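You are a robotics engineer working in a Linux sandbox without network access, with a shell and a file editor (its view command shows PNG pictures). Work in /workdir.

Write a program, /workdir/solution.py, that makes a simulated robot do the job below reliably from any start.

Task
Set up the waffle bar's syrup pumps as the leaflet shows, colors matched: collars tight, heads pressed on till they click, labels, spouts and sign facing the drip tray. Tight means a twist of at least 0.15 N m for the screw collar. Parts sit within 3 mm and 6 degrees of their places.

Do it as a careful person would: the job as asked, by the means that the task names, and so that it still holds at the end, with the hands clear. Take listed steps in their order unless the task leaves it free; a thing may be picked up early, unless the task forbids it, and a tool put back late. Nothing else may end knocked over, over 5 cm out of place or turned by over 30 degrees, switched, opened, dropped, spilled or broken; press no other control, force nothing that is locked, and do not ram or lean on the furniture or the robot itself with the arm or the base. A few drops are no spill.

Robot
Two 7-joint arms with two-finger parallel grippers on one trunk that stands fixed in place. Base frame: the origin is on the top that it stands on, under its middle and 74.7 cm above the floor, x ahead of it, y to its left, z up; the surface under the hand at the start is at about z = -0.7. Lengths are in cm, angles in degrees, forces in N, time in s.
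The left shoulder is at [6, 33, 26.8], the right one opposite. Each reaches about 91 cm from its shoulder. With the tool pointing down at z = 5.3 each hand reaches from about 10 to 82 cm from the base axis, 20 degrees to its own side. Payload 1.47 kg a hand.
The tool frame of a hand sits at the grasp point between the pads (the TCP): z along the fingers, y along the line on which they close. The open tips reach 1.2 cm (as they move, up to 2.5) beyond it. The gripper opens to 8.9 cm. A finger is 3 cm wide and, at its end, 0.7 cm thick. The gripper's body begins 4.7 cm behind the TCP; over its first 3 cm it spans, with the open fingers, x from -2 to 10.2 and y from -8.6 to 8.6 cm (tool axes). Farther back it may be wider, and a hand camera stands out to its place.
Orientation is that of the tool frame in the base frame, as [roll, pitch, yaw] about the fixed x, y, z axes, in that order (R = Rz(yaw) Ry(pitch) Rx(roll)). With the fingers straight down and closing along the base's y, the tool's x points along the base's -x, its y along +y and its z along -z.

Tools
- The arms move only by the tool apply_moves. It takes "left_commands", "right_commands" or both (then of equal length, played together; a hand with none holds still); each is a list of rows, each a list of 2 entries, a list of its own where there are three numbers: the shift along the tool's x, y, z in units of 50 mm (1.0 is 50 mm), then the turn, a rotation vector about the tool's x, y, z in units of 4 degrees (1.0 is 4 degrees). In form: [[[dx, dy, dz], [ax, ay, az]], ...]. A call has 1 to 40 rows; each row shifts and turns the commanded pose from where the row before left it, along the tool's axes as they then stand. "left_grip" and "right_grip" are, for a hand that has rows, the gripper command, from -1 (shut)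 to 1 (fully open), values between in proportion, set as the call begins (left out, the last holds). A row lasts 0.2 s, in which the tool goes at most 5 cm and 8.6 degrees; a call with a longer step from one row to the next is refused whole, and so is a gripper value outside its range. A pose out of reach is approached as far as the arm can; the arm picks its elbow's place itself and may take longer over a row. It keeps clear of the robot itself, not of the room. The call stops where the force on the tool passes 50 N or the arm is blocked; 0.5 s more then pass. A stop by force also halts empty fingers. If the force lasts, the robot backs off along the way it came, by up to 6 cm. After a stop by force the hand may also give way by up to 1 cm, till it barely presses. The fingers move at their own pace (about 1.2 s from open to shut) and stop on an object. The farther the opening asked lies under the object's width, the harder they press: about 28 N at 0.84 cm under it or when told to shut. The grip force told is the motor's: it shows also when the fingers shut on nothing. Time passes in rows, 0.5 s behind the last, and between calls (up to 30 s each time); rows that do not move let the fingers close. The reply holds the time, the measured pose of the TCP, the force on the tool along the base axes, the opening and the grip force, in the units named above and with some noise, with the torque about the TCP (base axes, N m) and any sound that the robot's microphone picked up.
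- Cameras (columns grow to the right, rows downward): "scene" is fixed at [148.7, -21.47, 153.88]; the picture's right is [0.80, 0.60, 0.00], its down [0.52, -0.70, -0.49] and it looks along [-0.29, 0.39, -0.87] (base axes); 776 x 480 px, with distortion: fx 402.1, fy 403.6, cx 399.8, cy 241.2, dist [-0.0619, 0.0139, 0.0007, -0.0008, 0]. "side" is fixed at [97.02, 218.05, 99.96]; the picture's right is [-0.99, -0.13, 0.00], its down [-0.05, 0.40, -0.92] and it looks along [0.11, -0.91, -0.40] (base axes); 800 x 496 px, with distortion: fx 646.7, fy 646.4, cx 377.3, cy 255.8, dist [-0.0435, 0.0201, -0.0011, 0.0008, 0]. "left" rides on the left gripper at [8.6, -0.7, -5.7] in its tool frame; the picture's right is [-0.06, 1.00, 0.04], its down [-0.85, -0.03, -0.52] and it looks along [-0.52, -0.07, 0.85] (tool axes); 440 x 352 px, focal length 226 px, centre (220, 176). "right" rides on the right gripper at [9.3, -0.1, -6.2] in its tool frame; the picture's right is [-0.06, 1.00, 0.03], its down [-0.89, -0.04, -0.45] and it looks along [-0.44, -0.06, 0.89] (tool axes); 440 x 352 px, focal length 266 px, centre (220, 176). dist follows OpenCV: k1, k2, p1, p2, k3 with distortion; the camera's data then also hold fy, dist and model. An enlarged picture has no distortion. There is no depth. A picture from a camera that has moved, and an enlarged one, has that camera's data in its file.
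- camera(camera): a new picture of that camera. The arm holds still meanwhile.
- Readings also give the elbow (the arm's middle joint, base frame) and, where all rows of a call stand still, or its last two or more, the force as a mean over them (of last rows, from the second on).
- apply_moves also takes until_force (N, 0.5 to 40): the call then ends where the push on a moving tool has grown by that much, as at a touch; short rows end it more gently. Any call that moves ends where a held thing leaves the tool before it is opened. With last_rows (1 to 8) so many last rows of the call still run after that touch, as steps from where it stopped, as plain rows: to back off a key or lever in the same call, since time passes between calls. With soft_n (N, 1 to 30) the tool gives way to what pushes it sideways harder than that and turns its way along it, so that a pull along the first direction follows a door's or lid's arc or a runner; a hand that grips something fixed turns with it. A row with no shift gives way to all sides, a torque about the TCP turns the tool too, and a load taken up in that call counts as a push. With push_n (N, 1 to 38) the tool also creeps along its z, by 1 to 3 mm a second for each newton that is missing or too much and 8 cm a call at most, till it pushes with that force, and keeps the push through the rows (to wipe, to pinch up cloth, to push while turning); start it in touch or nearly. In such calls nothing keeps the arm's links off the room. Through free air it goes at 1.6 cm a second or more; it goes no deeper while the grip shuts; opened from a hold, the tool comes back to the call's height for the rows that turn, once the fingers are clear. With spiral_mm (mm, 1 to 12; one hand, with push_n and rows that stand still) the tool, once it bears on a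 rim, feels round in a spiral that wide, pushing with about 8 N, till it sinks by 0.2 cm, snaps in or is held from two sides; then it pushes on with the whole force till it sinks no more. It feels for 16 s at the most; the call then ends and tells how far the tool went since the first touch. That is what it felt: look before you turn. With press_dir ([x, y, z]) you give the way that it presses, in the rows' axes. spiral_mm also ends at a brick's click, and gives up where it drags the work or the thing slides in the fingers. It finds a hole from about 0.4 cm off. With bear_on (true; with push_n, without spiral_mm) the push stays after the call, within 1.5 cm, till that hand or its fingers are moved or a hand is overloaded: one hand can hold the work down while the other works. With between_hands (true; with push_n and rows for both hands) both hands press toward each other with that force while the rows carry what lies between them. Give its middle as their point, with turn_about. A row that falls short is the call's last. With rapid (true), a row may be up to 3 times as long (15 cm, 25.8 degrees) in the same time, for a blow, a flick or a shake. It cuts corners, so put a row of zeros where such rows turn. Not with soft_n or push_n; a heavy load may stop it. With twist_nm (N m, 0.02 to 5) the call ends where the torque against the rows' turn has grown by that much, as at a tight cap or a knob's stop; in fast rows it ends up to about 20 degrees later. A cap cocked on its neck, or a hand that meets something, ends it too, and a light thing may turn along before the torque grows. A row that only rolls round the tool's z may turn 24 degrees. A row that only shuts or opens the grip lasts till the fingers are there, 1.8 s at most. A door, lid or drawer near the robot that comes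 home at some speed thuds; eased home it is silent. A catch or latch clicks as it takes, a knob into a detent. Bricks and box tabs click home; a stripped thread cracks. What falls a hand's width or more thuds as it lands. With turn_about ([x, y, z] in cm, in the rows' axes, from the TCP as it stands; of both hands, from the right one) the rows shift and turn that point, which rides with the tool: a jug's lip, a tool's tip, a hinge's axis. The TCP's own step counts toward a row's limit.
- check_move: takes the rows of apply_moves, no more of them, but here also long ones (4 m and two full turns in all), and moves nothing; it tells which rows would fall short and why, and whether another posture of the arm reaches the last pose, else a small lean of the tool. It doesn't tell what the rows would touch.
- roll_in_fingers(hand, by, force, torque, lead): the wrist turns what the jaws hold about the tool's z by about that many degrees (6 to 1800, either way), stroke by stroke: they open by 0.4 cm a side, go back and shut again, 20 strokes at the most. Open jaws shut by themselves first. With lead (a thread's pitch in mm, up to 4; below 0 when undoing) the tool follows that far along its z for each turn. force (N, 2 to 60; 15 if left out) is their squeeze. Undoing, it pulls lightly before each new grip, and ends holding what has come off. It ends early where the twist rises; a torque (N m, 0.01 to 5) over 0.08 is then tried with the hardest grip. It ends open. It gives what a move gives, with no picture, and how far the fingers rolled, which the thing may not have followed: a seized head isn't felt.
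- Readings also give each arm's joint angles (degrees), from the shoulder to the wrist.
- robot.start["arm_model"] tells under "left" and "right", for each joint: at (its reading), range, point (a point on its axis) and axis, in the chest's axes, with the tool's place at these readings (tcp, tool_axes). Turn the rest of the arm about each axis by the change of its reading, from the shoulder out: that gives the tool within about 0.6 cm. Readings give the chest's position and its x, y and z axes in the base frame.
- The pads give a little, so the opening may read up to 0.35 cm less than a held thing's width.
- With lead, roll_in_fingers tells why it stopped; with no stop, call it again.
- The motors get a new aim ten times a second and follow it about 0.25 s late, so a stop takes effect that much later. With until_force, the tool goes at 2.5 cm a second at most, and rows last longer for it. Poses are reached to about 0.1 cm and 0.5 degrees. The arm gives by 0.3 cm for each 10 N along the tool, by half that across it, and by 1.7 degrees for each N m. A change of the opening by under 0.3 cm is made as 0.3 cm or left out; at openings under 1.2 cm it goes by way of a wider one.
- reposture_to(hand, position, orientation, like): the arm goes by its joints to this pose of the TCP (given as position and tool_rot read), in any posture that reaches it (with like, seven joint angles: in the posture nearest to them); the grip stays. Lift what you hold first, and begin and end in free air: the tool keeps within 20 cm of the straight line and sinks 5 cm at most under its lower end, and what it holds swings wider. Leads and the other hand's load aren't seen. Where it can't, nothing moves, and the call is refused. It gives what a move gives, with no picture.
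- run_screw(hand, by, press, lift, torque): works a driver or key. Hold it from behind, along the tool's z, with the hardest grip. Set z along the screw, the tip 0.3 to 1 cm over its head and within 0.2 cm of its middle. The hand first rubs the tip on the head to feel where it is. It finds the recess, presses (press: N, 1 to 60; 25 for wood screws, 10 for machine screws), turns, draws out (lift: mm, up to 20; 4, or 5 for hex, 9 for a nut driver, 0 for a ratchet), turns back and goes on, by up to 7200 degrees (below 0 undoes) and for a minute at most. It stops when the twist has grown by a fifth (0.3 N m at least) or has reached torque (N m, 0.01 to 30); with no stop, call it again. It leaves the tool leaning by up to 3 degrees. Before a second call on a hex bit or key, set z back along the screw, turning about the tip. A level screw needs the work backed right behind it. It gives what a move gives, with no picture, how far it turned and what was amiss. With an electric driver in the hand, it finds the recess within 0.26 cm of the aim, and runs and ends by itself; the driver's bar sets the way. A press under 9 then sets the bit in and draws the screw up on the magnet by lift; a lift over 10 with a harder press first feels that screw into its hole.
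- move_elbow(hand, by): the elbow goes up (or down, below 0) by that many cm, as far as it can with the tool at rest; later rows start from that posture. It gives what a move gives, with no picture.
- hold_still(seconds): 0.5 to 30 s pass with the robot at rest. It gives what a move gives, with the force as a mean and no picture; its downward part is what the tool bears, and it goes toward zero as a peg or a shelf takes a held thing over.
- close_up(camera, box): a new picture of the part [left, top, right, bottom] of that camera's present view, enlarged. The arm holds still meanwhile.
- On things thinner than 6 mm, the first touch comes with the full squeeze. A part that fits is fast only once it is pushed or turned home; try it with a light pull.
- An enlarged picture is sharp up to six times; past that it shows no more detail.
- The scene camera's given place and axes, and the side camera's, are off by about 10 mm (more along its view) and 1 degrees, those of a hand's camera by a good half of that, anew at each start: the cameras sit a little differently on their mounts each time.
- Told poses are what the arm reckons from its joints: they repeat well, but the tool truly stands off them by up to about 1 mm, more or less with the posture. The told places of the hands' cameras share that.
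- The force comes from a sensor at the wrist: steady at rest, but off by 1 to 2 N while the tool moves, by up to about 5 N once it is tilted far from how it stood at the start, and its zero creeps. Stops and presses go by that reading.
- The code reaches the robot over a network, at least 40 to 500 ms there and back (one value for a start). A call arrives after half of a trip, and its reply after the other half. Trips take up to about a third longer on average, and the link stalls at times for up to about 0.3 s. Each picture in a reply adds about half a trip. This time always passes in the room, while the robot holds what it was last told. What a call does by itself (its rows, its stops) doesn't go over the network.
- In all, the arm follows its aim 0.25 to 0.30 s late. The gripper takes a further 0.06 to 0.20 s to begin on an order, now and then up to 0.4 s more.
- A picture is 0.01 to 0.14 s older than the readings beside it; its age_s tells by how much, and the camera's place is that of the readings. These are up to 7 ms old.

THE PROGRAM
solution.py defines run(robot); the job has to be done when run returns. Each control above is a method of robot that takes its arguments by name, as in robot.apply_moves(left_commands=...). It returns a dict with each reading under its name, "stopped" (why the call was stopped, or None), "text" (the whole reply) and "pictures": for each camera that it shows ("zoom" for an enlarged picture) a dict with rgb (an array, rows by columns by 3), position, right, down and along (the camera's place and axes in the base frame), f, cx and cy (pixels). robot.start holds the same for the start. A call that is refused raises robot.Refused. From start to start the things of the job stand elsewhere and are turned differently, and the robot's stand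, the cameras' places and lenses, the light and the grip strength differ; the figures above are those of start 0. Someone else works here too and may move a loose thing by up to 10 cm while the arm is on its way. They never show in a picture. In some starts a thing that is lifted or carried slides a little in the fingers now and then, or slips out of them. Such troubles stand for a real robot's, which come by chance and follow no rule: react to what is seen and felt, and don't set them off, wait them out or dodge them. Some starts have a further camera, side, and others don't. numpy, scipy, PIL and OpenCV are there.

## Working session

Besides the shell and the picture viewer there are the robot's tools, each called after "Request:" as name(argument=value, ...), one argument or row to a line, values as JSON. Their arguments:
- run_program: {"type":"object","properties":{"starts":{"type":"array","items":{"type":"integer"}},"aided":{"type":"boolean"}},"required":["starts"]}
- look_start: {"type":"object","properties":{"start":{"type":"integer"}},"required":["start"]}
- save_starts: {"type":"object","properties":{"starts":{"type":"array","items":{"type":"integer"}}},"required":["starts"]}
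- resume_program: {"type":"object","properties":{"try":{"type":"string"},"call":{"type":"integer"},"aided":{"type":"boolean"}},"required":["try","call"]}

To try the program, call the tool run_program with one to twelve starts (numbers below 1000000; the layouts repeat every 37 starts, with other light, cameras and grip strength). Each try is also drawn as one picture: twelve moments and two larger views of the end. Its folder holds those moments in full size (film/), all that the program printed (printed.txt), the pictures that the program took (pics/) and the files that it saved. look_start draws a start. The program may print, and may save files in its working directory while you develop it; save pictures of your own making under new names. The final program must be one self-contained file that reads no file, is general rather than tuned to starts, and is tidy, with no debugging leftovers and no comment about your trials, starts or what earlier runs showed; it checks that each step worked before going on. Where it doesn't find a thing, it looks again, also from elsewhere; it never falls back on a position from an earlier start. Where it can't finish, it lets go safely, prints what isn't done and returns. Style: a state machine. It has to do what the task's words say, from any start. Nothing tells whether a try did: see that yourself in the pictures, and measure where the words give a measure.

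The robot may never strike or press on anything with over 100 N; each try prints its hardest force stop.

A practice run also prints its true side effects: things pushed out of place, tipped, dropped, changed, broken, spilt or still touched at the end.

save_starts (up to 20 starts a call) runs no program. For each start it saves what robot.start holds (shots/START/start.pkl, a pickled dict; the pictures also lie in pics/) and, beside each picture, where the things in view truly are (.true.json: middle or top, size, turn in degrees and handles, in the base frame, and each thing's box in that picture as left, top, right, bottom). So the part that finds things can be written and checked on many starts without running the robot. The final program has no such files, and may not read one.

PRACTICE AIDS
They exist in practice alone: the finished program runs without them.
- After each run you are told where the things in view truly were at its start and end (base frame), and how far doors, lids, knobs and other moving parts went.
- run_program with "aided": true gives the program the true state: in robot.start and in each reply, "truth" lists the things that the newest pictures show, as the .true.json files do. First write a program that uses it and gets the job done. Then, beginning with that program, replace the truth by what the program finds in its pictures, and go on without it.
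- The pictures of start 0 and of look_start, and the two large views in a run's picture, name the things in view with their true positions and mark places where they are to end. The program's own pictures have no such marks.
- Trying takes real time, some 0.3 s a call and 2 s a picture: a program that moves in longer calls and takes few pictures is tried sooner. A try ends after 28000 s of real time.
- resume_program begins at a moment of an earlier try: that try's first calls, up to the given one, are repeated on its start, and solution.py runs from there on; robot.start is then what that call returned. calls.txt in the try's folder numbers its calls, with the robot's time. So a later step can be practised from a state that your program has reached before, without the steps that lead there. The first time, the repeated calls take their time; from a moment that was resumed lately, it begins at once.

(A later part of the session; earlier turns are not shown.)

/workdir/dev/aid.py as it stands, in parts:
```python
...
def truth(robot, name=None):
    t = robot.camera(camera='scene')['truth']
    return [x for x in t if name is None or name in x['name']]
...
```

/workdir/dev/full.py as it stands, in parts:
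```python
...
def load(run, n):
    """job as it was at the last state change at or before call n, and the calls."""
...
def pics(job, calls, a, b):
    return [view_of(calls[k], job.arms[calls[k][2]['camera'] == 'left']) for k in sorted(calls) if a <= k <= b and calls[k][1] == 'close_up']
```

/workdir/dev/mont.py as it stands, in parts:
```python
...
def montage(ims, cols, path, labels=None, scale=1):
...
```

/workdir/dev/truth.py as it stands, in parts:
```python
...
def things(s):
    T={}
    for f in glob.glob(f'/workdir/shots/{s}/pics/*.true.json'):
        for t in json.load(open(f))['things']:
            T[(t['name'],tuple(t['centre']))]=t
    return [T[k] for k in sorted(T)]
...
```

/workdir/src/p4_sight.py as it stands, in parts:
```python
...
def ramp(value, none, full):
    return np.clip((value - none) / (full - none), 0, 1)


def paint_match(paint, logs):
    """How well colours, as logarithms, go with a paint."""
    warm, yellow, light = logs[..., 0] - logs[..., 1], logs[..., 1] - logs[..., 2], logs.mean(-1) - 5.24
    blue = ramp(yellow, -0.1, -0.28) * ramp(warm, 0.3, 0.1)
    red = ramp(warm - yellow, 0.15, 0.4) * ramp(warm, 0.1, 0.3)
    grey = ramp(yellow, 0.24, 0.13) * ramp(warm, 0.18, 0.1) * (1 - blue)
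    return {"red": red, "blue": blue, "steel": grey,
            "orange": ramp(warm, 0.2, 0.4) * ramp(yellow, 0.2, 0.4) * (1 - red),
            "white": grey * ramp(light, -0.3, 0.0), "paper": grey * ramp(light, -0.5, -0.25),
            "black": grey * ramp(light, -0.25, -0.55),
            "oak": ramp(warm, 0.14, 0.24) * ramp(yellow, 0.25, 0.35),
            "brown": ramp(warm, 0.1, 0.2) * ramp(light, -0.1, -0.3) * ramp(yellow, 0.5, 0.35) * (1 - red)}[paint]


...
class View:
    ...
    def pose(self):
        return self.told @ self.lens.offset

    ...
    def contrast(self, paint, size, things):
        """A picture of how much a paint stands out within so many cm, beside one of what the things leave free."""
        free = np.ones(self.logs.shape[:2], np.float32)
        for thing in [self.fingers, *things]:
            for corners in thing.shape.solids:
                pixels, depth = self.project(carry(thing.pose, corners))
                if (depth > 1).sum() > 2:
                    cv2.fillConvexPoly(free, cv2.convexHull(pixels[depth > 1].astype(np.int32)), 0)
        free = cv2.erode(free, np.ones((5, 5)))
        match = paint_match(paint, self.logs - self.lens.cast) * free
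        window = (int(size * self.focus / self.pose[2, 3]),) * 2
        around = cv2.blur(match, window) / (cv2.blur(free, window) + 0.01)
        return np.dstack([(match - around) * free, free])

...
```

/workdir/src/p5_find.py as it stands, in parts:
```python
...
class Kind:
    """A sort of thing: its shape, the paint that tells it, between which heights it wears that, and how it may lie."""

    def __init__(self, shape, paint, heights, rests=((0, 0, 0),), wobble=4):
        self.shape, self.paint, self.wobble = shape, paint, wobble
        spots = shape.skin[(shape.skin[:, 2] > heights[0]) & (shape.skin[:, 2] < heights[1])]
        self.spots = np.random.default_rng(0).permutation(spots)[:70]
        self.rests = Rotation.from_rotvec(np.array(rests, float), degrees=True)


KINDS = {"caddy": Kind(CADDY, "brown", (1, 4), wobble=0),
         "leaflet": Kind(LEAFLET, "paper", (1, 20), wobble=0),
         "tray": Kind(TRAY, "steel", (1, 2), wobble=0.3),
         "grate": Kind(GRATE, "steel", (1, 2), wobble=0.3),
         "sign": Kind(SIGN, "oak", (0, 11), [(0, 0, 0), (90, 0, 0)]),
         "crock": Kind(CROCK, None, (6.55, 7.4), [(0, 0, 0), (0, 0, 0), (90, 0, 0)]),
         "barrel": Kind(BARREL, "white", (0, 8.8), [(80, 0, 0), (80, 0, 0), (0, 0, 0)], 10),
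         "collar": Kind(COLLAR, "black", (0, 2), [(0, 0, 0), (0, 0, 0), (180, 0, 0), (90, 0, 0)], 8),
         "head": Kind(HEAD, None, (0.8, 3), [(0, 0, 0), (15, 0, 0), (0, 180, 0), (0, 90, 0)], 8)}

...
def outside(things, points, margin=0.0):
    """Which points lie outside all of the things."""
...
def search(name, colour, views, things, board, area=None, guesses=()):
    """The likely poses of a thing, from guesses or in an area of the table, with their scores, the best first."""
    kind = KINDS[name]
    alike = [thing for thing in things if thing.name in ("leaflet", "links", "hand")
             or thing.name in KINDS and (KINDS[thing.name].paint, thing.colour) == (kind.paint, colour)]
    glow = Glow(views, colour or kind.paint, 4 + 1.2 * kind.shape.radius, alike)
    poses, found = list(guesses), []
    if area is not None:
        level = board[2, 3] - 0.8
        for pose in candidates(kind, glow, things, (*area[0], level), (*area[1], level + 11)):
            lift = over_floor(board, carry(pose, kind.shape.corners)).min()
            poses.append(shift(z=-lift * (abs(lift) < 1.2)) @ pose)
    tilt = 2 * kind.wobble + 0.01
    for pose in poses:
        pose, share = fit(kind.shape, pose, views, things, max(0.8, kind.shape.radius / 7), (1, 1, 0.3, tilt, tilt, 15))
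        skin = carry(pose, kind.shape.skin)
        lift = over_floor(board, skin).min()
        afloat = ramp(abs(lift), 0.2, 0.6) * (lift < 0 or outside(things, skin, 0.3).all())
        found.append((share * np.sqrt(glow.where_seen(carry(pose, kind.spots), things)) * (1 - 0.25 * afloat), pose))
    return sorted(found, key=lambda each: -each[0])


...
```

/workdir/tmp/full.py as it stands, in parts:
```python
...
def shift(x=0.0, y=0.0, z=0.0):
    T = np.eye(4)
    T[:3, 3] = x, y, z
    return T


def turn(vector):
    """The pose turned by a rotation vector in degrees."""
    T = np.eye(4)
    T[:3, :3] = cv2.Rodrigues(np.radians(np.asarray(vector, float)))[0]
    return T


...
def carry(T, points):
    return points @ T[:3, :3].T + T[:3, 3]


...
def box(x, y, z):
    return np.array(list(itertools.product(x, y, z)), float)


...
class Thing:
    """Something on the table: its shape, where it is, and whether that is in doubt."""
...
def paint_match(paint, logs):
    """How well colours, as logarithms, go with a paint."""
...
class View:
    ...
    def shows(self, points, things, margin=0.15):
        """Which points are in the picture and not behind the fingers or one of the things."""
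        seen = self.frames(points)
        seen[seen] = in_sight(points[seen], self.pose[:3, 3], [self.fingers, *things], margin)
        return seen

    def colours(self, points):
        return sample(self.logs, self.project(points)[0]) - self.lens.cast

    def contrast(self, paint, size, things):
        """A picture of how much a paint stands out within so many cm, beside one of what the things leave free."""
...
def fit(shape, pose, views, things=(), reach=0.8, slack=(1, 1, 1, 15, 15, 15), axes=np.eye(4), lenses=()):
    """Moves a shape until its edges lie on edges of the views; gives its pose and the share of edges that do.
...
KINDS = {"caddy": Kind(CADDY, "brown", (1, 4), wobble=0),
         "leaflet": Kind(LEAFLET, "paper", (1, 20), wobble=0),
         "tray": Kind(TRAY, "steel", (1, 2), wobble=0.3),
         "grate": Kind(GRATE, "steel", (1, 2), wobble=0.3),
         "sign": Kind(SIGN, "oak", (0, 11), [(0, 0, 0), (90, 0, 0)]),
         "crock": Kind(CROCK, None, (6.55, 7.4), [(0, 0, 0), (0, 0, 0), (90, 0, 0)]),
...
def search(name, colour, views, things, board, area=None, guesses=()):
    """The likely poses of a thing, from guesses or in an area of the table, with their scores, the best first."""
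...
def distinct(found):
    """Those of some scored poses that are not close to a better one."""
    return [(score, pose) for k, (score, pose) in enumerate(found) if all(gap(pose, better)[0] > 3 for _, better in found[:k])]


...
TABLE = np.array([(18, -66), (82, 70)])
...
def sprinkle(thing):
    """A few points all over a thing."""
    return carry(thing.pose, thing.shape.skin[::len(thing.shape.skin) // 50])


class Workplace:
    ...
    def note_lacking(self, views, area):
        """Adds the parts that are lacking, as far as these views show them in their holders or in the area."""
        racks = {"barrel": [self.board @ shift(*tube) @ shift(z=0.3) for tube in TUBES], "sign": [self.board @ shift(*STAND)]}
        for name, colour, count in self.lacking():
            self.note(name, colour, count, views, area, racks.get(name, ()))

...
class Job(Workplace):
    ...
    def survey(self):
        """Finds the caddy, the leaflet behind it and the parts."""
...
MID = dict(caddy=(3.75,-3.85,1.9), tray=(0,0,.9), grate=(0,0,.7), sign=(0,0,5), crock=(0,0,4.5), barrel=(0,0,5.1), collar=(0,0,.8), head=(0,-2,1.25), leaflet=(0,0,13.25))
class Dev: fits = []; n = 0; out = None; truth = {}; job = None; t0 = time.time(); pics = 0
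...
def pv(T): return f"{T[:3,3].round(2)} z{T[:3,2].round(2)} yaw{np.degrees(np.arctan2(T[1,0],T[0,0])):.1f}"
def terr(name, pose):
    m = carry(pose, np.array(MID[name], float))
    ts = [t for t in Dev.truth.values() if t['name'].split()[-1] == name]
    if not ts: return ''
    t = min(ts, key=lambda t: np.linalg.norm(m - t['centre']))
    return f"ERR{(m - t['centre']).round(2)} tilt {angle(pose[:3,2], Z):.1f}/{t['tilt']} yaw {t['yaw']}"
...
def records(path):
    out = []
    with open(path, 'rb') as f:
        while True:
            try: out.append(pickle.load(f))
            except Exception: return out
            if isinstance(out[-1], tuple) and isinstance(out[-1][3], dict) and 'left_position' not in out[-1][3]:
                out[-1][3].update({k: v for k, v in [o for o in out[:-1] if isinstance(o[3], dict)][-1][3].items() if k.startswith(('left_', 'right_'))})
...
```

View /workdir/tmp/m.png

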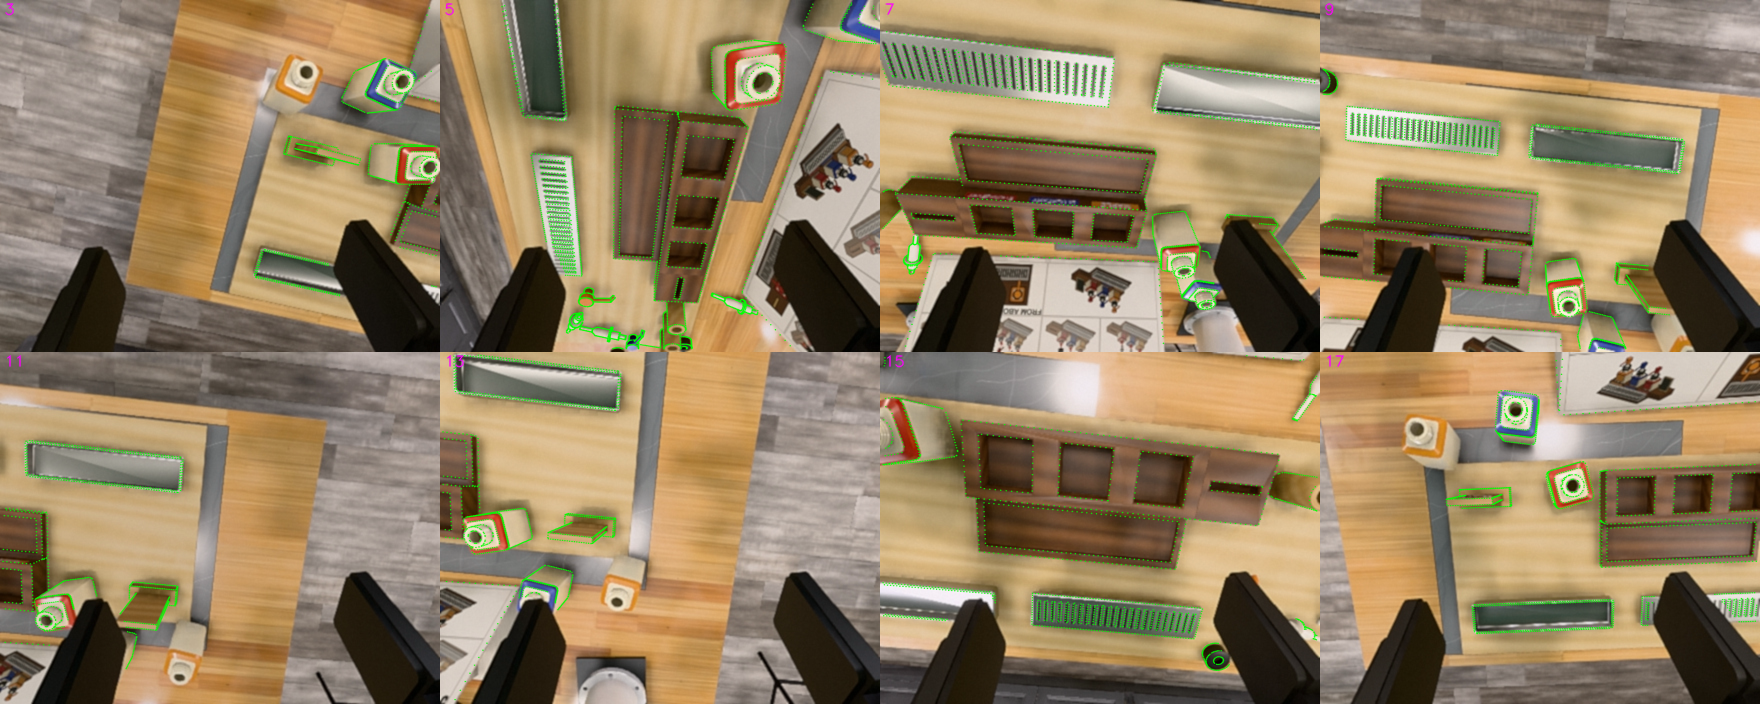

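```bash
cd /workdir && export OMP_NUM_THREADS=1 && cat > dev/t_or.py <<'E'
from dev.full import *
from dev.truth import things as tthings
ims=[]
for r in sorted(glob.glob('runs/022_*')):
    r=r.split('/')[1]; job,calls,st=load(r,35); V=pics(job,calls,1,34)
    s=int(r.split('start')[1])%37
    out=[]
    for t in tthings(s):
        k=t['name'].split()[-1]
        if k in('crock','head') and t['name'].split()[0] in ('maple','orange'):
            P=shift(*t['centre'])@turn(t['yaw']*Z)@turn(t['tilt']*X)@shift(*-np.array(MID[k]))
            c=[x for x in tthings(s) if x['name'].endswith('caddy')][0]
            P[2,3]+=job.board[2,3]-(c['centre'][2]-1.9)
            P,sh=fit(KINDS[k].shape,P,V,[],0.6)
            pts=carry(P,KINDS[k].spots); me=Thing('m',KINDS[k].shape,P)
            L=np.vstack([v.colours(pts[v.shows(pts,[x for x in job.things if np.linalg.norm(x.middle-me.middle)>2])&v.shows(pts,[me],-0.05)]) for v in V])
            out.append((k,np.percentile(L[:,0]-L[:,1],[25,50,75]).round(2),np.percentile(L[:,1]-L[:,2],[25,50,75]).round(2)))
    pts=carry(job.board,box(range(-55,-42,2),range(-27,5,2),[-.8])); L=np.vstack([v.colours(pts[v.shows(pts,job.things)]) for v in V])
    print(r,*[x for o in out for x in o],'table',np.percentile(L[:,0]-L[:,1],[25,50,90]).round(2),np.percentile(L[:,1]-L[:,2],[25,50,90]).round(2))
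    if '115' in r:
        for v in (V[0],V[5],V[7]): ims+= [v.rgb, np.uint8(255*np.dstack([paint_match('orange',v.logs-v.lens.cast)]*3))]
montage(ims,2,'tmp/m.png',None,1)
E
python -m dev.t_or
```

```text
022_start111 crock [0.31 0.35 0.4 ] [0.4  0.51 0.69] head [0.29 0.33 0.38] [0.49 0.6  0.72] table [0.25 0.29 0.33] [0.27 0.36 0.45]
022_start112 crock [0.3  0.36 0.4 ] [0.43 0.52 0.65] head [0.27 0.32 0.35] [0.5  0.62 0.78] table [0.22 0.23 0.25] [0.29 0.31 0.37]
022_start113 crock [0.29 0.38 0.44] [0.41 0.56 0.7 ] head [0.28 0.31 0.36] [0.43 0.49 0.56] table [0.1  0.11 0.13] [0.45 0.51 0.62]
022_start115 crock [0.24 0.29 0.33] [0.4  0.57 0.7 ] head [0.31 0.35 0.42] [0.54 0.64 0.83] table [0.19 0.21 0.24] [0.36 0.42 0.53]Traceback (most recent call last):
  File "<frozen runpy>", line 203, in _run_module_as_main
  File "<frozen runpy>", line 88, in _run_code
  File "/workdir/dev/t_or.py", line 12, in <module>
    c=[x for x in tthings(s) if x['name'].endswith('caddy')][0]
      ~~~~~~~~~~~~~~~~~~~~~~~~~~~~~~~~~~~~~~~~~~~~~~~~~~~~~~^^^
IndexError: list index out of range
```

View /workdir/tmp/m.png

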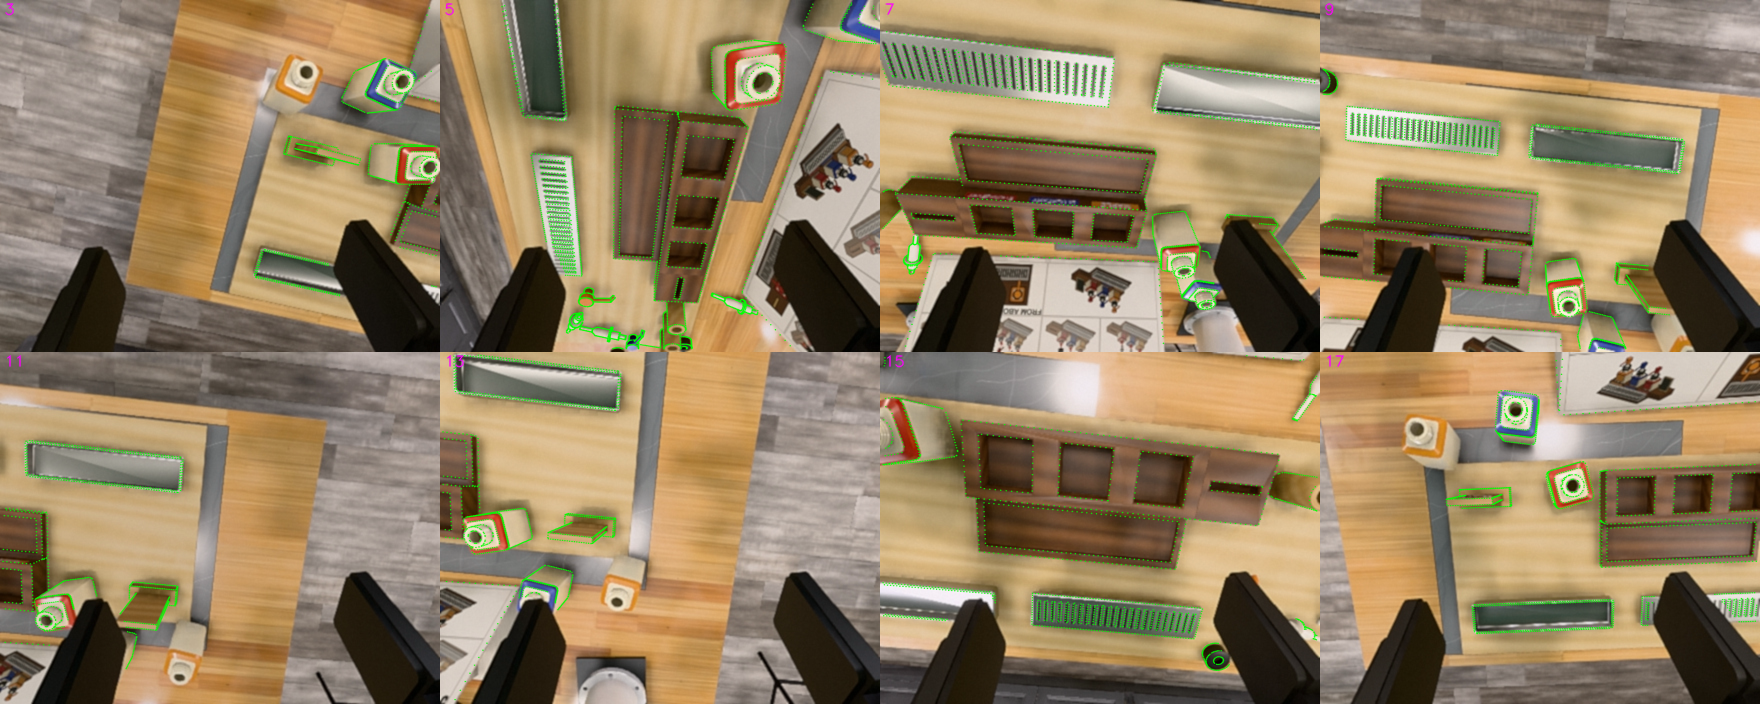

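```bash
cd /workdir && export OMP_NUM_THREADS=1 && python - <<'E'
p='src/p4_sight.py'; s=open(p).read()
s=s.replace('"orange": ramp(warm, 0.2, 0.4) * ramp(yellow, 0.2, 0.4) * (1 - red),','"orange": ramp(warm + yellow, 0.55, 1.0) * ramp(warm, 0.12, 0.26) * (1 - red),')
open(p,'w').write(s)
E
cat > dev/t_or.py <<'E'
from dev.full import *
from dev.truth import things as tthings
for r in sorted(glob.glob('runs/'+sys.argv[1])):
    r=r.split('/')[1]; n=[s for s in records(f'runs/{r}/states.pkl') if s['name']=='read_labels'][0]['n']
    job,calls,st=load(r,n); V=pics(job,calls,1,n)
    s=int(r.split('start')[1])%37
    Dev.truth=dict(enumerate(t for t in tthings(s) if t['name'].split()[0] in ('maple','orange')))
    for k in ('crock','head'):
        T=[t for t in job.things if t.name in ('caddy','holders','leaflet','sign','tray','grate') or k=='head' and t.name=='crock']
        f=distinct(search(k,'orange',V,T,job.board,TABLE))
        print(r,k,[round(float(s),2) for s,_ in f[:3]],terr(k,f[0][1]),flush=True)
E
python -m dev.t_or '022_start11[1-5]' & python -m dev.t_or '022_start1[12][06-9]'; wait
```

```text
022_start111 crock [0.29, 0.1, 0.1] ERR[-0.06 -0.05  0.17] tilt 0.7/0 yaw -36.0
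022_start116 crock [0.28, 0.12, 0.09] ERR[-0.09  0.03  0.05] tilt 0.7/0 yaw -9.0
022_start111 head [0.48, 0.25, 0.11] ERR[-0.06  0.02  0.07] tilt 1.7/0 yaw -94.0
022_start116 head [0.41, 0.19, 0.12] ERR[0.01 0.08 0.04] tilt 1.5/0 yaw -35.0
022_start112 crock [0.35, 0.11, 0.11] ERR[-0.11 -0.02  0.09] tilt 0.9/0 yaw -7.0
022_start117 crock [0.13, 0.1, 0.08] ERR[ 35.36 -17.49  -1.95] tilt 88.7/0 yaw -19.0
022_start112 head [0.43, 0.2, 0.12] ERR[ 0.19  0.05 -0.04] tilt 5.3/0 yaw 2.0
022_start117 head [0.29, 0.13, 0.12] ERR[0.   0.05 0.17] tilt 2.7/0 yaw -93.0
022_start118 crock [0.27, 0.1, 0.07] ERR[-0.03  0.05  0.08] tilt 0.6/0 yaw -24.0
022_start113 crock [0.22, 0.11, 0.09] ERR[-0.09 -0.07  0.09] tilt 0.4/0 yaw 106.0
022_start118 head [0.39, 0.19, 0.11] ERR[-0.06  0.01  0.09] tilt 1.4/0 yaw 123.0
022_start113 head [0.44, 0.13, 0.13] ERR[-0.1   0.06 -0.02] tilt 2.8/0 yaw -113.0
022_start115 crock [0.29, 0.11, 0.08] ERR[-0.06 -0.1   0.08] tilt 11.3/12 yaw -106.0
022_start120 crock [0.12, 0.09, 0.08] ERR[-26.97 -14.35  -0.56] tilt 88.9/0 yaw -168.0
022_start115 head [0.48, 0.23, 0.09] ERR[ 0.09  0.01 -0.02] tilt 0.1/0 yaw -93.0
022_start120 head [0.35, 0.18, 0.14] ERR[-0.1   0.01 -0.03] tilt 178.3/180 yaw 95.0
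```

```bash
cd /workdir && export OMP_NUM_THREADS=1 && grep -h 'search crock orange' runs/022_start117/trace.txt runs/022_start120/trace.txt | cut -c1-200; cat > dev/t_x.py <<'E'
from dev.full import *
ims=[]
for r in ('022_start117','022_start120'):
    n=[s for s in records(f'runs/{r}/states.pkl') if s['name']=='read_labels'][0]['n']
    job,calls,st=load(r,n); V=pics(job,calls,1,n)
    for v in (V[0],V[4],V[5],V[7]): ims+= [v.rgb, np.uint8(255*np.clip(np.dstack([v.contrast('orange',11,[])[...,0]]*3),0,1))]
montage(ims,4,'tmp/m.png',None,1)
E
python -m dev.t_x
```

```text
  34  search crock orange [0.1, 0.09, 0.07, 0.07] [ 59.62 -50.64   1.96] z[ 1.   -0.06  0.01] yaw86.6 ERR[19.71 -4.3  -1.88] tilt 89.3/0 yaw -95.0 4.4s
  61  search crock orange [0.05, 0.04, 0.03, 0.03] [ 62.44 -43.61   0.95] z[0.05 0.09 0.99] yaw84.2 ERR[18.27  3.4   1.53] tilt 6.0/0 yaw -95.0 1.6s
  94  search crock orange [0.08, 0.07, 0.07, 0.06] [39.69 41.93  2.13] z[ 1.   -0.01  0.04] yaw88.8 ERR[16.19 75.27 -1.58] tilt 87.6/0 yaw -19.0 4.3s
 100  search crock orange [0.04, 0.04, 0.04, 0.03] [40.58 38.31  2.6 ] z[-0.94  0.08  0.32] yaw-94.6 ERR[ 8.33 72.06  0.14] tilt 71.3/0 yaw -19.0 1.3s
 140  search crock orange [0.11, 0.11, 0.09, 0.08] [10.29 30.09  4.66] z[ 0.91 -0.05 -0.41] yaw91.3 ERR[-13.61  63.27  -1.08] tilt 114.0/0 yaw -19.0 5.4s
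 150  search crock orange [0.04, 0.04, 0.03, 0.03] [10.05 31.55  3.25] z[ 0.99 -0.03 -0.14] yaw88.1 ERR[-13.49  64.84  -1.3 ] tilt 98.3/0 yaw -19.0 1.8s
  34  search crock orange [0.29, 0.1, 0.09, 0.08] [ 66.3  -20.88   0.18] z[-0.01  0.    1.  ] yaw-77.5 ERR[0.14 0.02 0.08] tilt 0.7/0 yaw -168.0 4.5s
```

View /workdir/tmp/m.png

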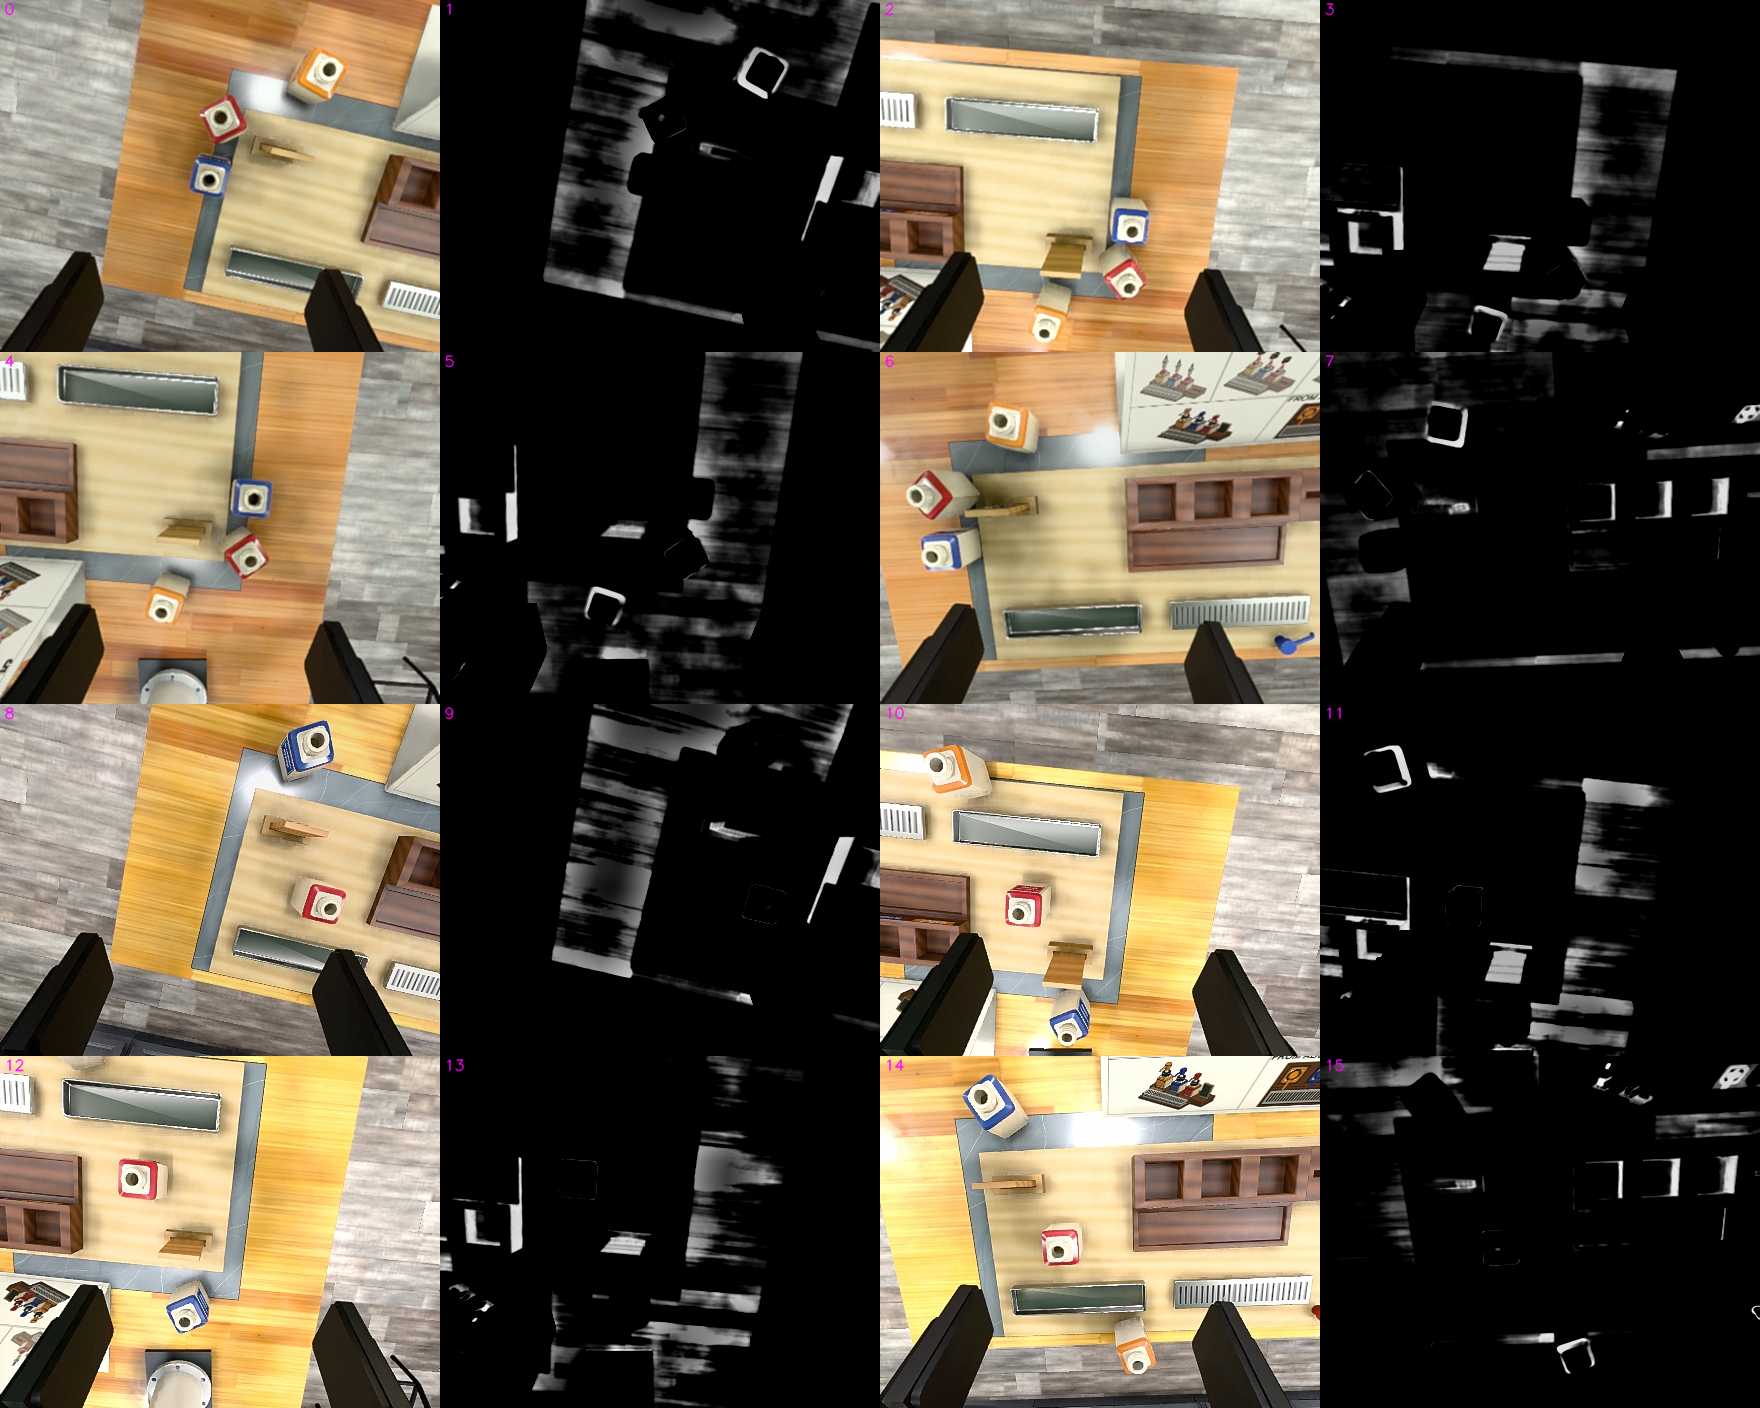

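```bash
cd /workdir && export OMP_NUM_THREADS=1 && python - <<'E'
p='src/p4_sight.py'; s=open(p).read()
s=s.replace('''        """A picture of how much a paint stands out within so many cm, beside one of what the things leave free."""''','''        """A picture of where a paint stands out in patches under so many cm wide, beside one of what the things leave free."""''')
s=s.replace('''        window = (int(size * self.focus / self.pose[2, 3]),) * 2
        around = cv2.blur(match, window) / (cv2.blur(free, window) + 0.01)
        return np.dstack([(match - around) * free, free])''','''        span = int(size * self.focus / self.pose[2, 3]) + 1
        around = cv2.blur(match, (2 * span,) * 2) / (cv2.blur(free, (2 * span,) * 2) + 0.01)
        broad = cv2.morphologyEx(match, cv2.MORPH_OPEN, np.ones((span | 1,) * 2))
        return np.dstack([(match - np.maximum(around, broad)) * free, free])''')
open(p,'w').write(s)
p='src/p5_find.py'; s=open(p).read()
s=s.replace('''    """A sort of thing: its shape, the paint that tells it, between which heights it wears that, and how it may lie."""

    def __init__(self, shape, paint, heights, rests=((0, 0, 0),), wobble=4):
        self.shape, self.paint, self.wobble = shape, paint, wobble''','''    """A sort of thing: its shape, the paint that tells it, how broad and at which heights that is, and how it may lie."""

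    def __init__(self, shape, paint, breadth, heights, rests=((0, 0, 0),), wobble=4):
        self.shape, self.paint, self.breadth, self.wobble = shape, paint, breadth, wobble''')
for a,b in [('"brown", (1','"brown", 20, (1'),('"paper", (1','"paper", 60, (1'),('TRAY, "steel", (','TRAY, "steel", 10, ('),('GRATE, "steel", (','GRATE, "steel", 10, ('),('"oak", (','"oak", 8, ('),('CROCK, None, (','CROCK, None, 2.5, ('),('"white", (0, 8.8','"white", 4, (0, 8.8'),('"black", (0, 2)','"black", 5, (0, 2)'),('HEAD, None, (','HEAD, None, 4, (')]:
    assert a in s; s=s.replace(a,b)
s=s.replace('4 + 1.2 * kind.shape.radius, alike','kind.breadth, alike')
open(p,'w').write(s)
E
cat > dev/t_sur.py <<'E'
"""python -m dev.t_sur 'glob' [all]: redo the survey's search on recorded views, compare with the layout's truth"""
from dev.full import *
import dev.full as F
from dev.truth import things as tthings
COL={'maple':'orange','blueberry':'blue','strawberry':'red'}
for r in sorted(glob.glob('runs/'+sys.argv[1])):
    r=r.split('/')[1]; n=[s for s in records(f'runs/{r}/states.pkl') if s['name']=='read_labels'][0]['n']
    job,calls,st=load(r,n); V=pics(job,calls,1,n)[-16:]; t0=time.process_time()
    S={}; old=F.search
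    def spy_(name,colour,*a,**k):
        f=old(name,colour,*a,**k); S[name,colour]=distinct(f); return f
    F.search=spy_
    if len(sys.argv)>2: job.next_tour=lambda: V; job.survey()
    else: job.things=job.things[:4]; job.note_lacking(V,TABLE)
    F.search=old
    T=tthings(int(r.split('start')[1])%37); out=[]
    for (name,colour),f in S.items():
        ts=[t for t in T if t['name'].split()[-1]==name and (not colour or COL.get(t['name'].split()[0],t['name'].split()[0])==colour)]
        ok=[any(np.linalg.norm((carry(p,np.array(MID[name],float))-t['centre'])[:2])<2.5 for t in ts) for _,p in f]
        good=[round(float(s)*100) for (s,_),o in zip(f,ok) if o][:len(ts)]
        known=[t for t in job.things if t.name==name]
        bad=[round(float(s)*100) for (s,p),o in zip(f,ok) if not o and (len(good)<len(ts) or outside(known,sprinkle(Thing(name,KINDS[name].shape,p)),.3).mean()>.75)][:1]
        out.append(f"{name[:3]}{(colour or '')[:1]} {'/'.join(map(str,good))}|{bad[0] if bad else ''}"+('!!!' if len(good)<len(ts) or bad and good and min(good)<=bad[0] else ''))
    print(r,' '.join(out),f'{time.process_time()-t0:.0f}s',flush=True)
E
python -m dev.t_sur '022_start11[1-5]' all & python -m dev.t_sur '022_start1[12][06-9]' all; wait
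```

```text
022_start111 cad 31|6 lea |5 sig 37| gra 41|14 tra 39|28 cror 23|8 croo 28|8 crob 26|10 hear 45| heao 48|14 heab 49| col 50/43/35|19 bar 29/28/18|7 50s
022_start116 cad |5 lea 44| sig 38| gra 40|14 tra 35|28 cror 23|5 croo 24|7 crob 9|8 hear 46| heao 40|12 heab 43| col 45/39/6|10!!! bar 26/26/24|8 52s
022_start112 cad 19|3 lea | sig 44| gra 42|11 tra 37|27 cror 26|9 croo 31|8 crob 12|7 hear 42| heao 43|11 heab 39| col 44/42/42|20 bar 29/25/23|7 49s
022_start117 cad 22|5 lea |9 sig 36| gra 42|11 tra 38|27 cror 19|6 croo 22|6 crob 8|5 hear 55| heao 28|9 heab 16|9 col 50/50/18|15 bar 31/28/27|11 55s
022_start113 cad 22|3 lea |8 sig 31| gra 41|14 tra 39|16 cror 28|9 croo 23|7 crob 26|7 hear 48| heao 44|13 heab 43| col 47/45/44|12 bar 27/26/18|7 51s
022_start118 cad |6 lea 37|4 sig 37| gra 40|13 tra 42|23 cror 25|10 croo 24|8 crob 28|9 hear 46| heao 39|14 heab 48| col 45/42/30|14 bar 29/28/27|7 53s
022_start115 cad 21|6 lea |17 sig 31| gra 41|14 tra 43|24 cror 21|8 croo 26|5 crob 29|8 hear 42| heao 47|8 heab 43| col 42/40/35|14 bar 34/29/28|7 50s
022_start120 cad 18|4 lea | sig 47| gra 44|11 tra 40|27 cror 8|8!!! croo 23|6 crob 22|6 hear 49|5 heao 35|17 heab 48| col 50/45/45|33 bar 36/26/24|8 49s
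```

```bash
cd /workdir && export OMP_NUM_THREADS=1 && cat > dev/t_x.py <<'E'
from dev.full import *
from dev.truth import things as tthings
ims=[]
for r,name,col in (('022_start116','collar',None),('022_start116','crock','blue'),('022_start120','crock','red'),('022_start117','head','blue'),('022_start117','collar',None)):
    n=[s for s in records(f'runs/{r}/states.pkl') if s['name']=='read_labels'][0]['n']
    job,calls,st=load(r,n); V=pics(job,calls,1,n)
    Dev.truth=dict(enumerate(tthings(int(r.split('start')[1])%37)))
    print(r,name,col,[(t['centre'],t['tilt']) for t in Dev.truth.values() if t['name'].endswith(name)])
    for s,p in search(name,col,V,[t for t in job.things if t.name!=name and t.name!='barrel'],job.board,TABLE)[:14]: print('  ',round(s,2),pv(p),terr(name,p))
E
python -m dev.t_x
```

```text
022_start116 collar None [([47.0, 23.8, 0.7], 0), ([56.9, 45.3, -0.1], 0), ([68.4, 0.9, 0.7], 0)]
   0.45 [46.99 23.82 -0.09] z[-0.01  0.    1.  ] yaw-73.2 ERR[-0.01  0.02  0.01] tilt 0.3/0 yaw 117.0
   0.44 [47.   23.78 -0.09] z[-0.02  0.04  1.  ] yaw33.1 ERR[-0.01  0.01  0.01] tilt 2.5/0 yaw 117.0
   0.44 [47.   23.81 -0.09] z[-0.01  0.01  1.  ] yaw121.4 ERR[-0.01  0.02  0.01] tilt 0.8/0 yaw 117.0
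   0.4 [56.95 45.34 -0.94] z[-0.05  0.02  1.  ] yaw-50.0 ERR[ 0.01  0.05 -0.04] tilt 2.8/0 yaw 147.0
   0.38 [56.96 45.34 -0.95] z[-0.05  0.01  1.  ] yaw47.3 ERR[ 0.02  0.05 -0.06] tilt 3.2/0 yaw 147.0
   0.36 [56.96 45.34 -0.95] z[-0.06  0.01  1.  ] yaw91.2 ERR[ 0.02  0.05 -0.05] tilt 3.3/0 yaw 147.0
   0.36 [56.98 45.36 -0.95] z[-0.07 -0.    1.  ] yaw171.3 ERR[ 0.03  0.06 -0.05] tilt 4.0/0 yaw 147.0
   0.27 [46.86 24.35  1.86] z[ 0.13 -0.47 -0.88] yaw68.8 ERR[-0.04  0.18  0.46] tilt 151.1/0 yaw 117.0
   0.27 [46.92 24.37  1.85] z[ 0.07 -0.48 -0.87] yaw110.8 ERR[-0.02  0.18  0.45] tilt 150.9/0 yaw 117.0
   0.26 [46.82 24.34  1.86] z[ 0.16 -0.45 -0.88] yaw146.5 ERR[-0.05  0.18  0.45] tilt 151.2/0 yaw 117.0
   0.23 [47.01 23.57  0.45] z[-0.06  0.5   0.86] yaw5.0 ERR[-0.03  0.17  0.45] tilt 30.3/0 yaw 117.0
   0.19 [56.48 45.74  1.07] z[ 0.39 -0.41 -0.83] yaw67.1 ERR[-0.11  0.11  0.5 ] tilt 145.8/0 yaw 147.0
   0.17 [46.97 23.2   0.63] z[0.03 0.96 0.28] yaw-176.8 ERR[-0.    0.16  0.16] tilt 73.5/0 yaw 117.0
   0.17 [56.98 44.69  0.79] z[-0.08  0.71 -0.7 ] yaw-158.1 ERR[ 0.01 -0.04  0.33] tilt 134.6/0 yaw 147.0
022_start116 crock blue [([43.6, -45.6, 3.6], 0), ([38.9, -21.0, 4.4], 0), ([32.7, -33.6, 4.0], 12)]
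   0.19 [ 43.52 -45.7   -0.67] z[0.01 0.02 1.  ] yaw101.4 ERR[-0.04 -0.01  0.23] tilt 1.2/0 yaw 101.0
   0.09 [ 44.52 -49.91   1.4 ] z[-0.21  0.97  0.09] yaw-167.9 ERR[-0.01  0.07 -1.8 ] tilt 84.9/0 yaw 101.0
   0.08 [ 39.44 -46.11   4.79] z[0.99 0.15 0.01] yaw98.9 ERR[0.28 0.18 1.24] tilt 89.3/0 yaw 101.0
   0.08 [ 47.67 -44.75   3.99] z[-0.97 -0.23 -0.05] yaw-77.1 ERR[-0.31 -0.16  0.14] tilt 93.1/0 yaw 101.0
   0.08 [ 44.41 -50.2    4.01] z[-0.2   0.98 -0.01] yaw-168.7 ERR[-0.07 -0.19  0.38] tilt 90.4/0 yaw 101.0
   0.07 [ 43.28 -50.29   4.1 ] z[-0.17  0.99  0.02] yaw-170.1 ERR[-1.07 -0.26  0.58] tilt 88.9/0 yaw 101.0
   0.07 [ 38.67 -44.63   5.36] z[ 0.99  0.05 -0.14] yaw90.4 ERR[-0.48  1.17  1.11] tilt 98.3/0 yaw 101.0
   0.05 [ 52.88 -44.01   5.62] z[-0.97 -0.24 -0.05] yaw-76.6 ERR[4.91 0.53 1.8 ] tilt 92.8/0 yaw 101.0
   0.05 [ 45.5  -44.81  -0.83] z[-0.08  0.    1.  ] yaw-141.7 ERR[1.52 0.8  0.05] tilt 4.8/0 yaw 101.0
   0.05 [ 44.93 -50.26   5.23] z[-0.25  0.97 -0.09] yaw-165.4 ERR[ 0.22 -0.32  1.25] tilt 94.9/0 yaw 101.0
   0.05 [ 34.5  -47.33   3.47] z[0.99 0.17 0.02] yaw99.7 ERR[-4.67 -0.98 -0.04] tilt 88.8/0 yaw 101.0
   0.04 [ 52.99 -44.31   5.17] z[-0.97 -0.22 -0.08] yaw-76.2 ERR[5.01 0.32 1.21] tilt 94.6/0 yaw 101.0
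   0.02 [ 50.39 -52.81   3.84] z[-0.78  0.62 -0.01] yaw-128.2 ERR[ 3.26 -4.42  0.18] tilt 90.8/0 yaw 101.0
   0.02 [ 39.86 -40.67   0.02] z[ 0.15 -0.23  0.96] yaw31.4 ERR[-3.07  3.9   0.75] tilt 15.8/0 yaw 101.0
022_start120 crock red [([25.4, -35.9, 3.8], 0), ([66.1, -20.9, 4.6], 0), ([46.5, -29.8, 4.6], 0)]
   0.25 [ 46.52 -29.89   0.15] z[0.   0.01 1.  ] yaw84.2 ERR[ 0.04 -0.05  0.05] tilt 0.5/0 yaw 84.0
   0.24 [ 46.52 -29.89   0.14] z[0.   0.01 1.  ] yaw-5.9 ERR[ 0.04 -0.05  0.04] tilt 0.5/0 yaw 84.0
   0.24 [ 46.52 -29.89   0.14] z[0.   0.01 1.  ] yaw174.2 ERR[ 0.04 -0.05  0.04] tilt 0.5/0 yaw 84.0
   0.11 [ 55.42 -31.76   3.52] z[-0.99  0.16  0.06] yaw-99.6 ERR[ 4.49 -1.26 -0.8 ] tilt 86.5/0 yaw 84.0
   0.1 [ 55.57 -31.85   4.  ] z[-0.99  0.15  0.01] yaw-98.5 ERR[ 4.63 -1.37 -0.54] tilt 89.2/0 yaw 84.0
   0.1 [ 55.83 -30.21   4.32] z[-1.   0.1 -0. ] yaw-95.7 ERR[ 4.85  0.04 -0.29] tilt 90.2/0 yaw 84.0
   0.1 [ 55.8  -30.28   3.96] z[-0.99  0.1   0.01] yaw-95.7 ERR[ 4.82 -0.03 -0.59] tilt 89.4/0 yaw 84.0
   0.09 [ 46.42 -37.84   2.31] z[0.02 0.93 0.36] yaw-179.6 ERR[-0.   -3.83 -0.69] tilt 69.1/0 yaw 84.0
   0.08 [ 46.03 -37.64   1.62] z[0.06 0.93 0.35] yaw177.9 ERR[-0.21 -3.64 -1.39] tilt 69.3/0 yaw 84.0
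   0.08 [ 46.04 -37.45   2.92] z[0.03 0.97 0.26] yaw174.8 ERR[-0.3  -3.31 -0.51] tilt 75.0/0 yaw 84.0
   0.08 [ 42.26 -29.38   3.96] z[ 0.98 -0.14  0.12] yaw80.9 ERR[ 0.17 -0.23 -0.09] tilt 82.9/0 yaw 84.0
   0.08 [ 42.45 -29.18   3.26] z[ 0.99 -0.14 -0.02] yaw81.8 ERR[ 0.4  -0.03 -1.41] tilt 90.9/0 yaw 84.0
   0.08 [ 46.89 -24.35   4.77] z[-0.07 -0.98 -0.19] yaw-3.6 ERR[ 0.07  1.05 -0.68] tilt 100.9/0 yaw 84.0
   0.06 [ 51.48 -29.65   5.93] z[-0.99  0.11 -0.1 ] yaw-95.6 ERR[0.53 0.62 0.9 ] tilt 95.5/0 yaw 84.0
022_start117 head blue [([69.2, 8.7, 1.4], 0), ([49.6, 43.5, 0.6], 0), ([60.3, 25.7, 1.4], 0)]
   0.09 [ 43.72 -48.48   5.22] z[-0.98  0.09  0.17] yaw120.0 ERR[-26.45 -55.14   4.47] tilt 80.5/0 yaw -164.0
   0.08 [71.92  9.73  5.07] z[ 0.36 -0.17 -0.92] yaw63.4 ERR[1.54 1.65 1.72] tilt 156.4/0 yaw -164.0
   0.08 [ 42.74 -45.67   5.61] z[ 0.23  0.97 -0.  ] yaw-13.4 ERR[-24.25 -53.61   4.47] tilt 90.0/0 yaw -164.0
   0.08 [72.29  8.84  0.64] z[-0.09  0.3   0.95] yaw-122.5 ERR[ 1.29  1.48 -0.03] tilt 18.0/0 yaw -164.0
   0.07 [ 44.69 -44.61   4.34] z[ 1.   -0.01  0.04] yaw-86.5 ERR[-23.31 -55.03   4.01] tilt 87.7/0 yaw -164.0
   0.06 [ 40.42 -44.28   3.54] z[ 0.97 -0.23 -0.07] yaw-105.9 ERR[-27.71 -54.38   3.71] tilt 94.0/0 yaw -164.0
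   0.06 [ 43.15 -44.81   3.32] z[-0.25 -0.12  0.96] yaw106.0 ERR[-24.5  -53.17   3.66] tilt 15.9/0 yaw -164.0
   0.05 [ 46.08 -45.68   3.57] z[-0.09  0.12  0.99] yaw17.5 ERR[-22.65 -56.12   3.69] tilt 8.7/0 yaw -164.0
   0.05 [ 46.96 -45.31   4.14] z[-0.61 -0.01  0.79] yaw-107.5 ERR[-24.48 -53.27   2.61] tilt 37.5/0 yaw -164.0
   0.05 [ 46.5  -47.66   3.12] z[-0.33 -0.21  0.92] yaw158.0 ERR[-22.55 -54.8    3.49] tilt 23.1/0 yaw -164.0
   0.05 [ 40.11 -45.36   3.16] z[0.93 0.18 0.32] yaw-51.5 ERR[-27.92 -55.57   3.15] tilt 71.5/0 yaw -164.0
   0.05 [ 47.03 -43.8    4.29] z[-0.34 -0.93  0.15] yaw-174.3 ERR[-24.36 -52.92   3.66] tilt 81.5/0 yaw -164.0
   0.05 [ 41.1  -47.28   2.42] z[ 0.14 -0.37  0.92] yaw173.0 ERR[-27.57 -54.59   2.85] tilt 23.1/0 yaw -164.0
   0.04 [ 43.47 -46.01   0.28] z[-0.3   0.59  0.74] yaw-5.6 ERR[-26.76 -55.56   0.82] tilt 41.8/0 yaw -164.0
022_start117 collar None [([50.0, 22.9, 1.0], 0), ([54.2, 36.2, 1.0], 0), ([70.9, 19.1, 1.0], 0)]
   0.5 [49.97 22.97  0.28] z[0.02 0.   1.  ] yaw-32.0 ERR[-0.02  0.07  0.08] tilt 0.9/0 yaw 133.0
   0.49 [54.18 36.2   0.32] z[-0.01  0.03  1.  ] yaw-80.2 ERR[-0.03  0.02  0.12] tilt 1.8/0 yaw 116.0
   0.49 [54.17 36.21  0.31] z[-0.    0.02  1.  ] yaw-90.0 ERR[-0.03  0.02  0.11] tilt 1.3/0 yaw 116.0
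   0.47 [49.99 22.98  0.28] z[-0.   -0.01  1.  ] yaw165.2 ERR[-0.01  0.08  0.08] tilt 0.6/0 yaw 133.0
   0.46 [54.19 36.2   0.31] z[-0.01  0.03  1.  ] yaw159.4 ERR[-0.02  0.02  0.11] tilt 1.7/0 yaw 116.0
   0.33 [49.99 22.96  1.87] z[-0.02  0.   -1.  ] yaw-35.3 ERR[-0.02  0.07  0.07] tilt 178.7/0 yaw 133.0
   0.3 [49.81 23.48  2.21] z[ 0.16 -0.45 -0.88] yaw111.5 ERR[-0.06  0.22  0.51] tilt 151.6/0 yaw 133.0
   0.29 [54.31 36.65  2.18] z[-0.14 -0.42 -0.89] yaw-26.2 ERR[-0.    0.12  0.47] tilt 153.4/0 yaw 116.0
   0.24 [53.6  36.62  2.42] z[ 0.5  -0.43 -0.75] yaw61.6 ERR[-0.19  0.08  0.83] tilt 138.3/0 yaw 116.0
   0.22 [ 35.69 -12.04   1.06] z[-0.99  0.06  0.08] yaw-93.7 ERR[-15.11 -34.89   0.13] tilt 85.3/0 yaw 133.0
   0.21 [50.6  22.76  0.53] z[-0.76  0.26  0.6 ] yaw-110.6 ERR[-0.01  0.07  0.01] tilt 53.5/0 yaw 133.0
   0.21 [53.72 36.97  2.09] z[ 0.41 -0.74 -0.54] yaw23.6 ERR[-0.15  0.18  0.66] tilt 122.4/0 yaw 116.0
   0.2 [50.47 22.62  0.8 ] z[-0.68  0.51  0.53] yaw-129.4 ERR[-0.07  0.13  0.22] tilt 58.3/0 yaw 133.0
   0.2 [70.3  19.25  1.88] z[ 0.64 -0.12 -0.76] yaw90.6 ERR[-0.09  0.05  0.27] tilt 139.6/0 yaw 27.0
```

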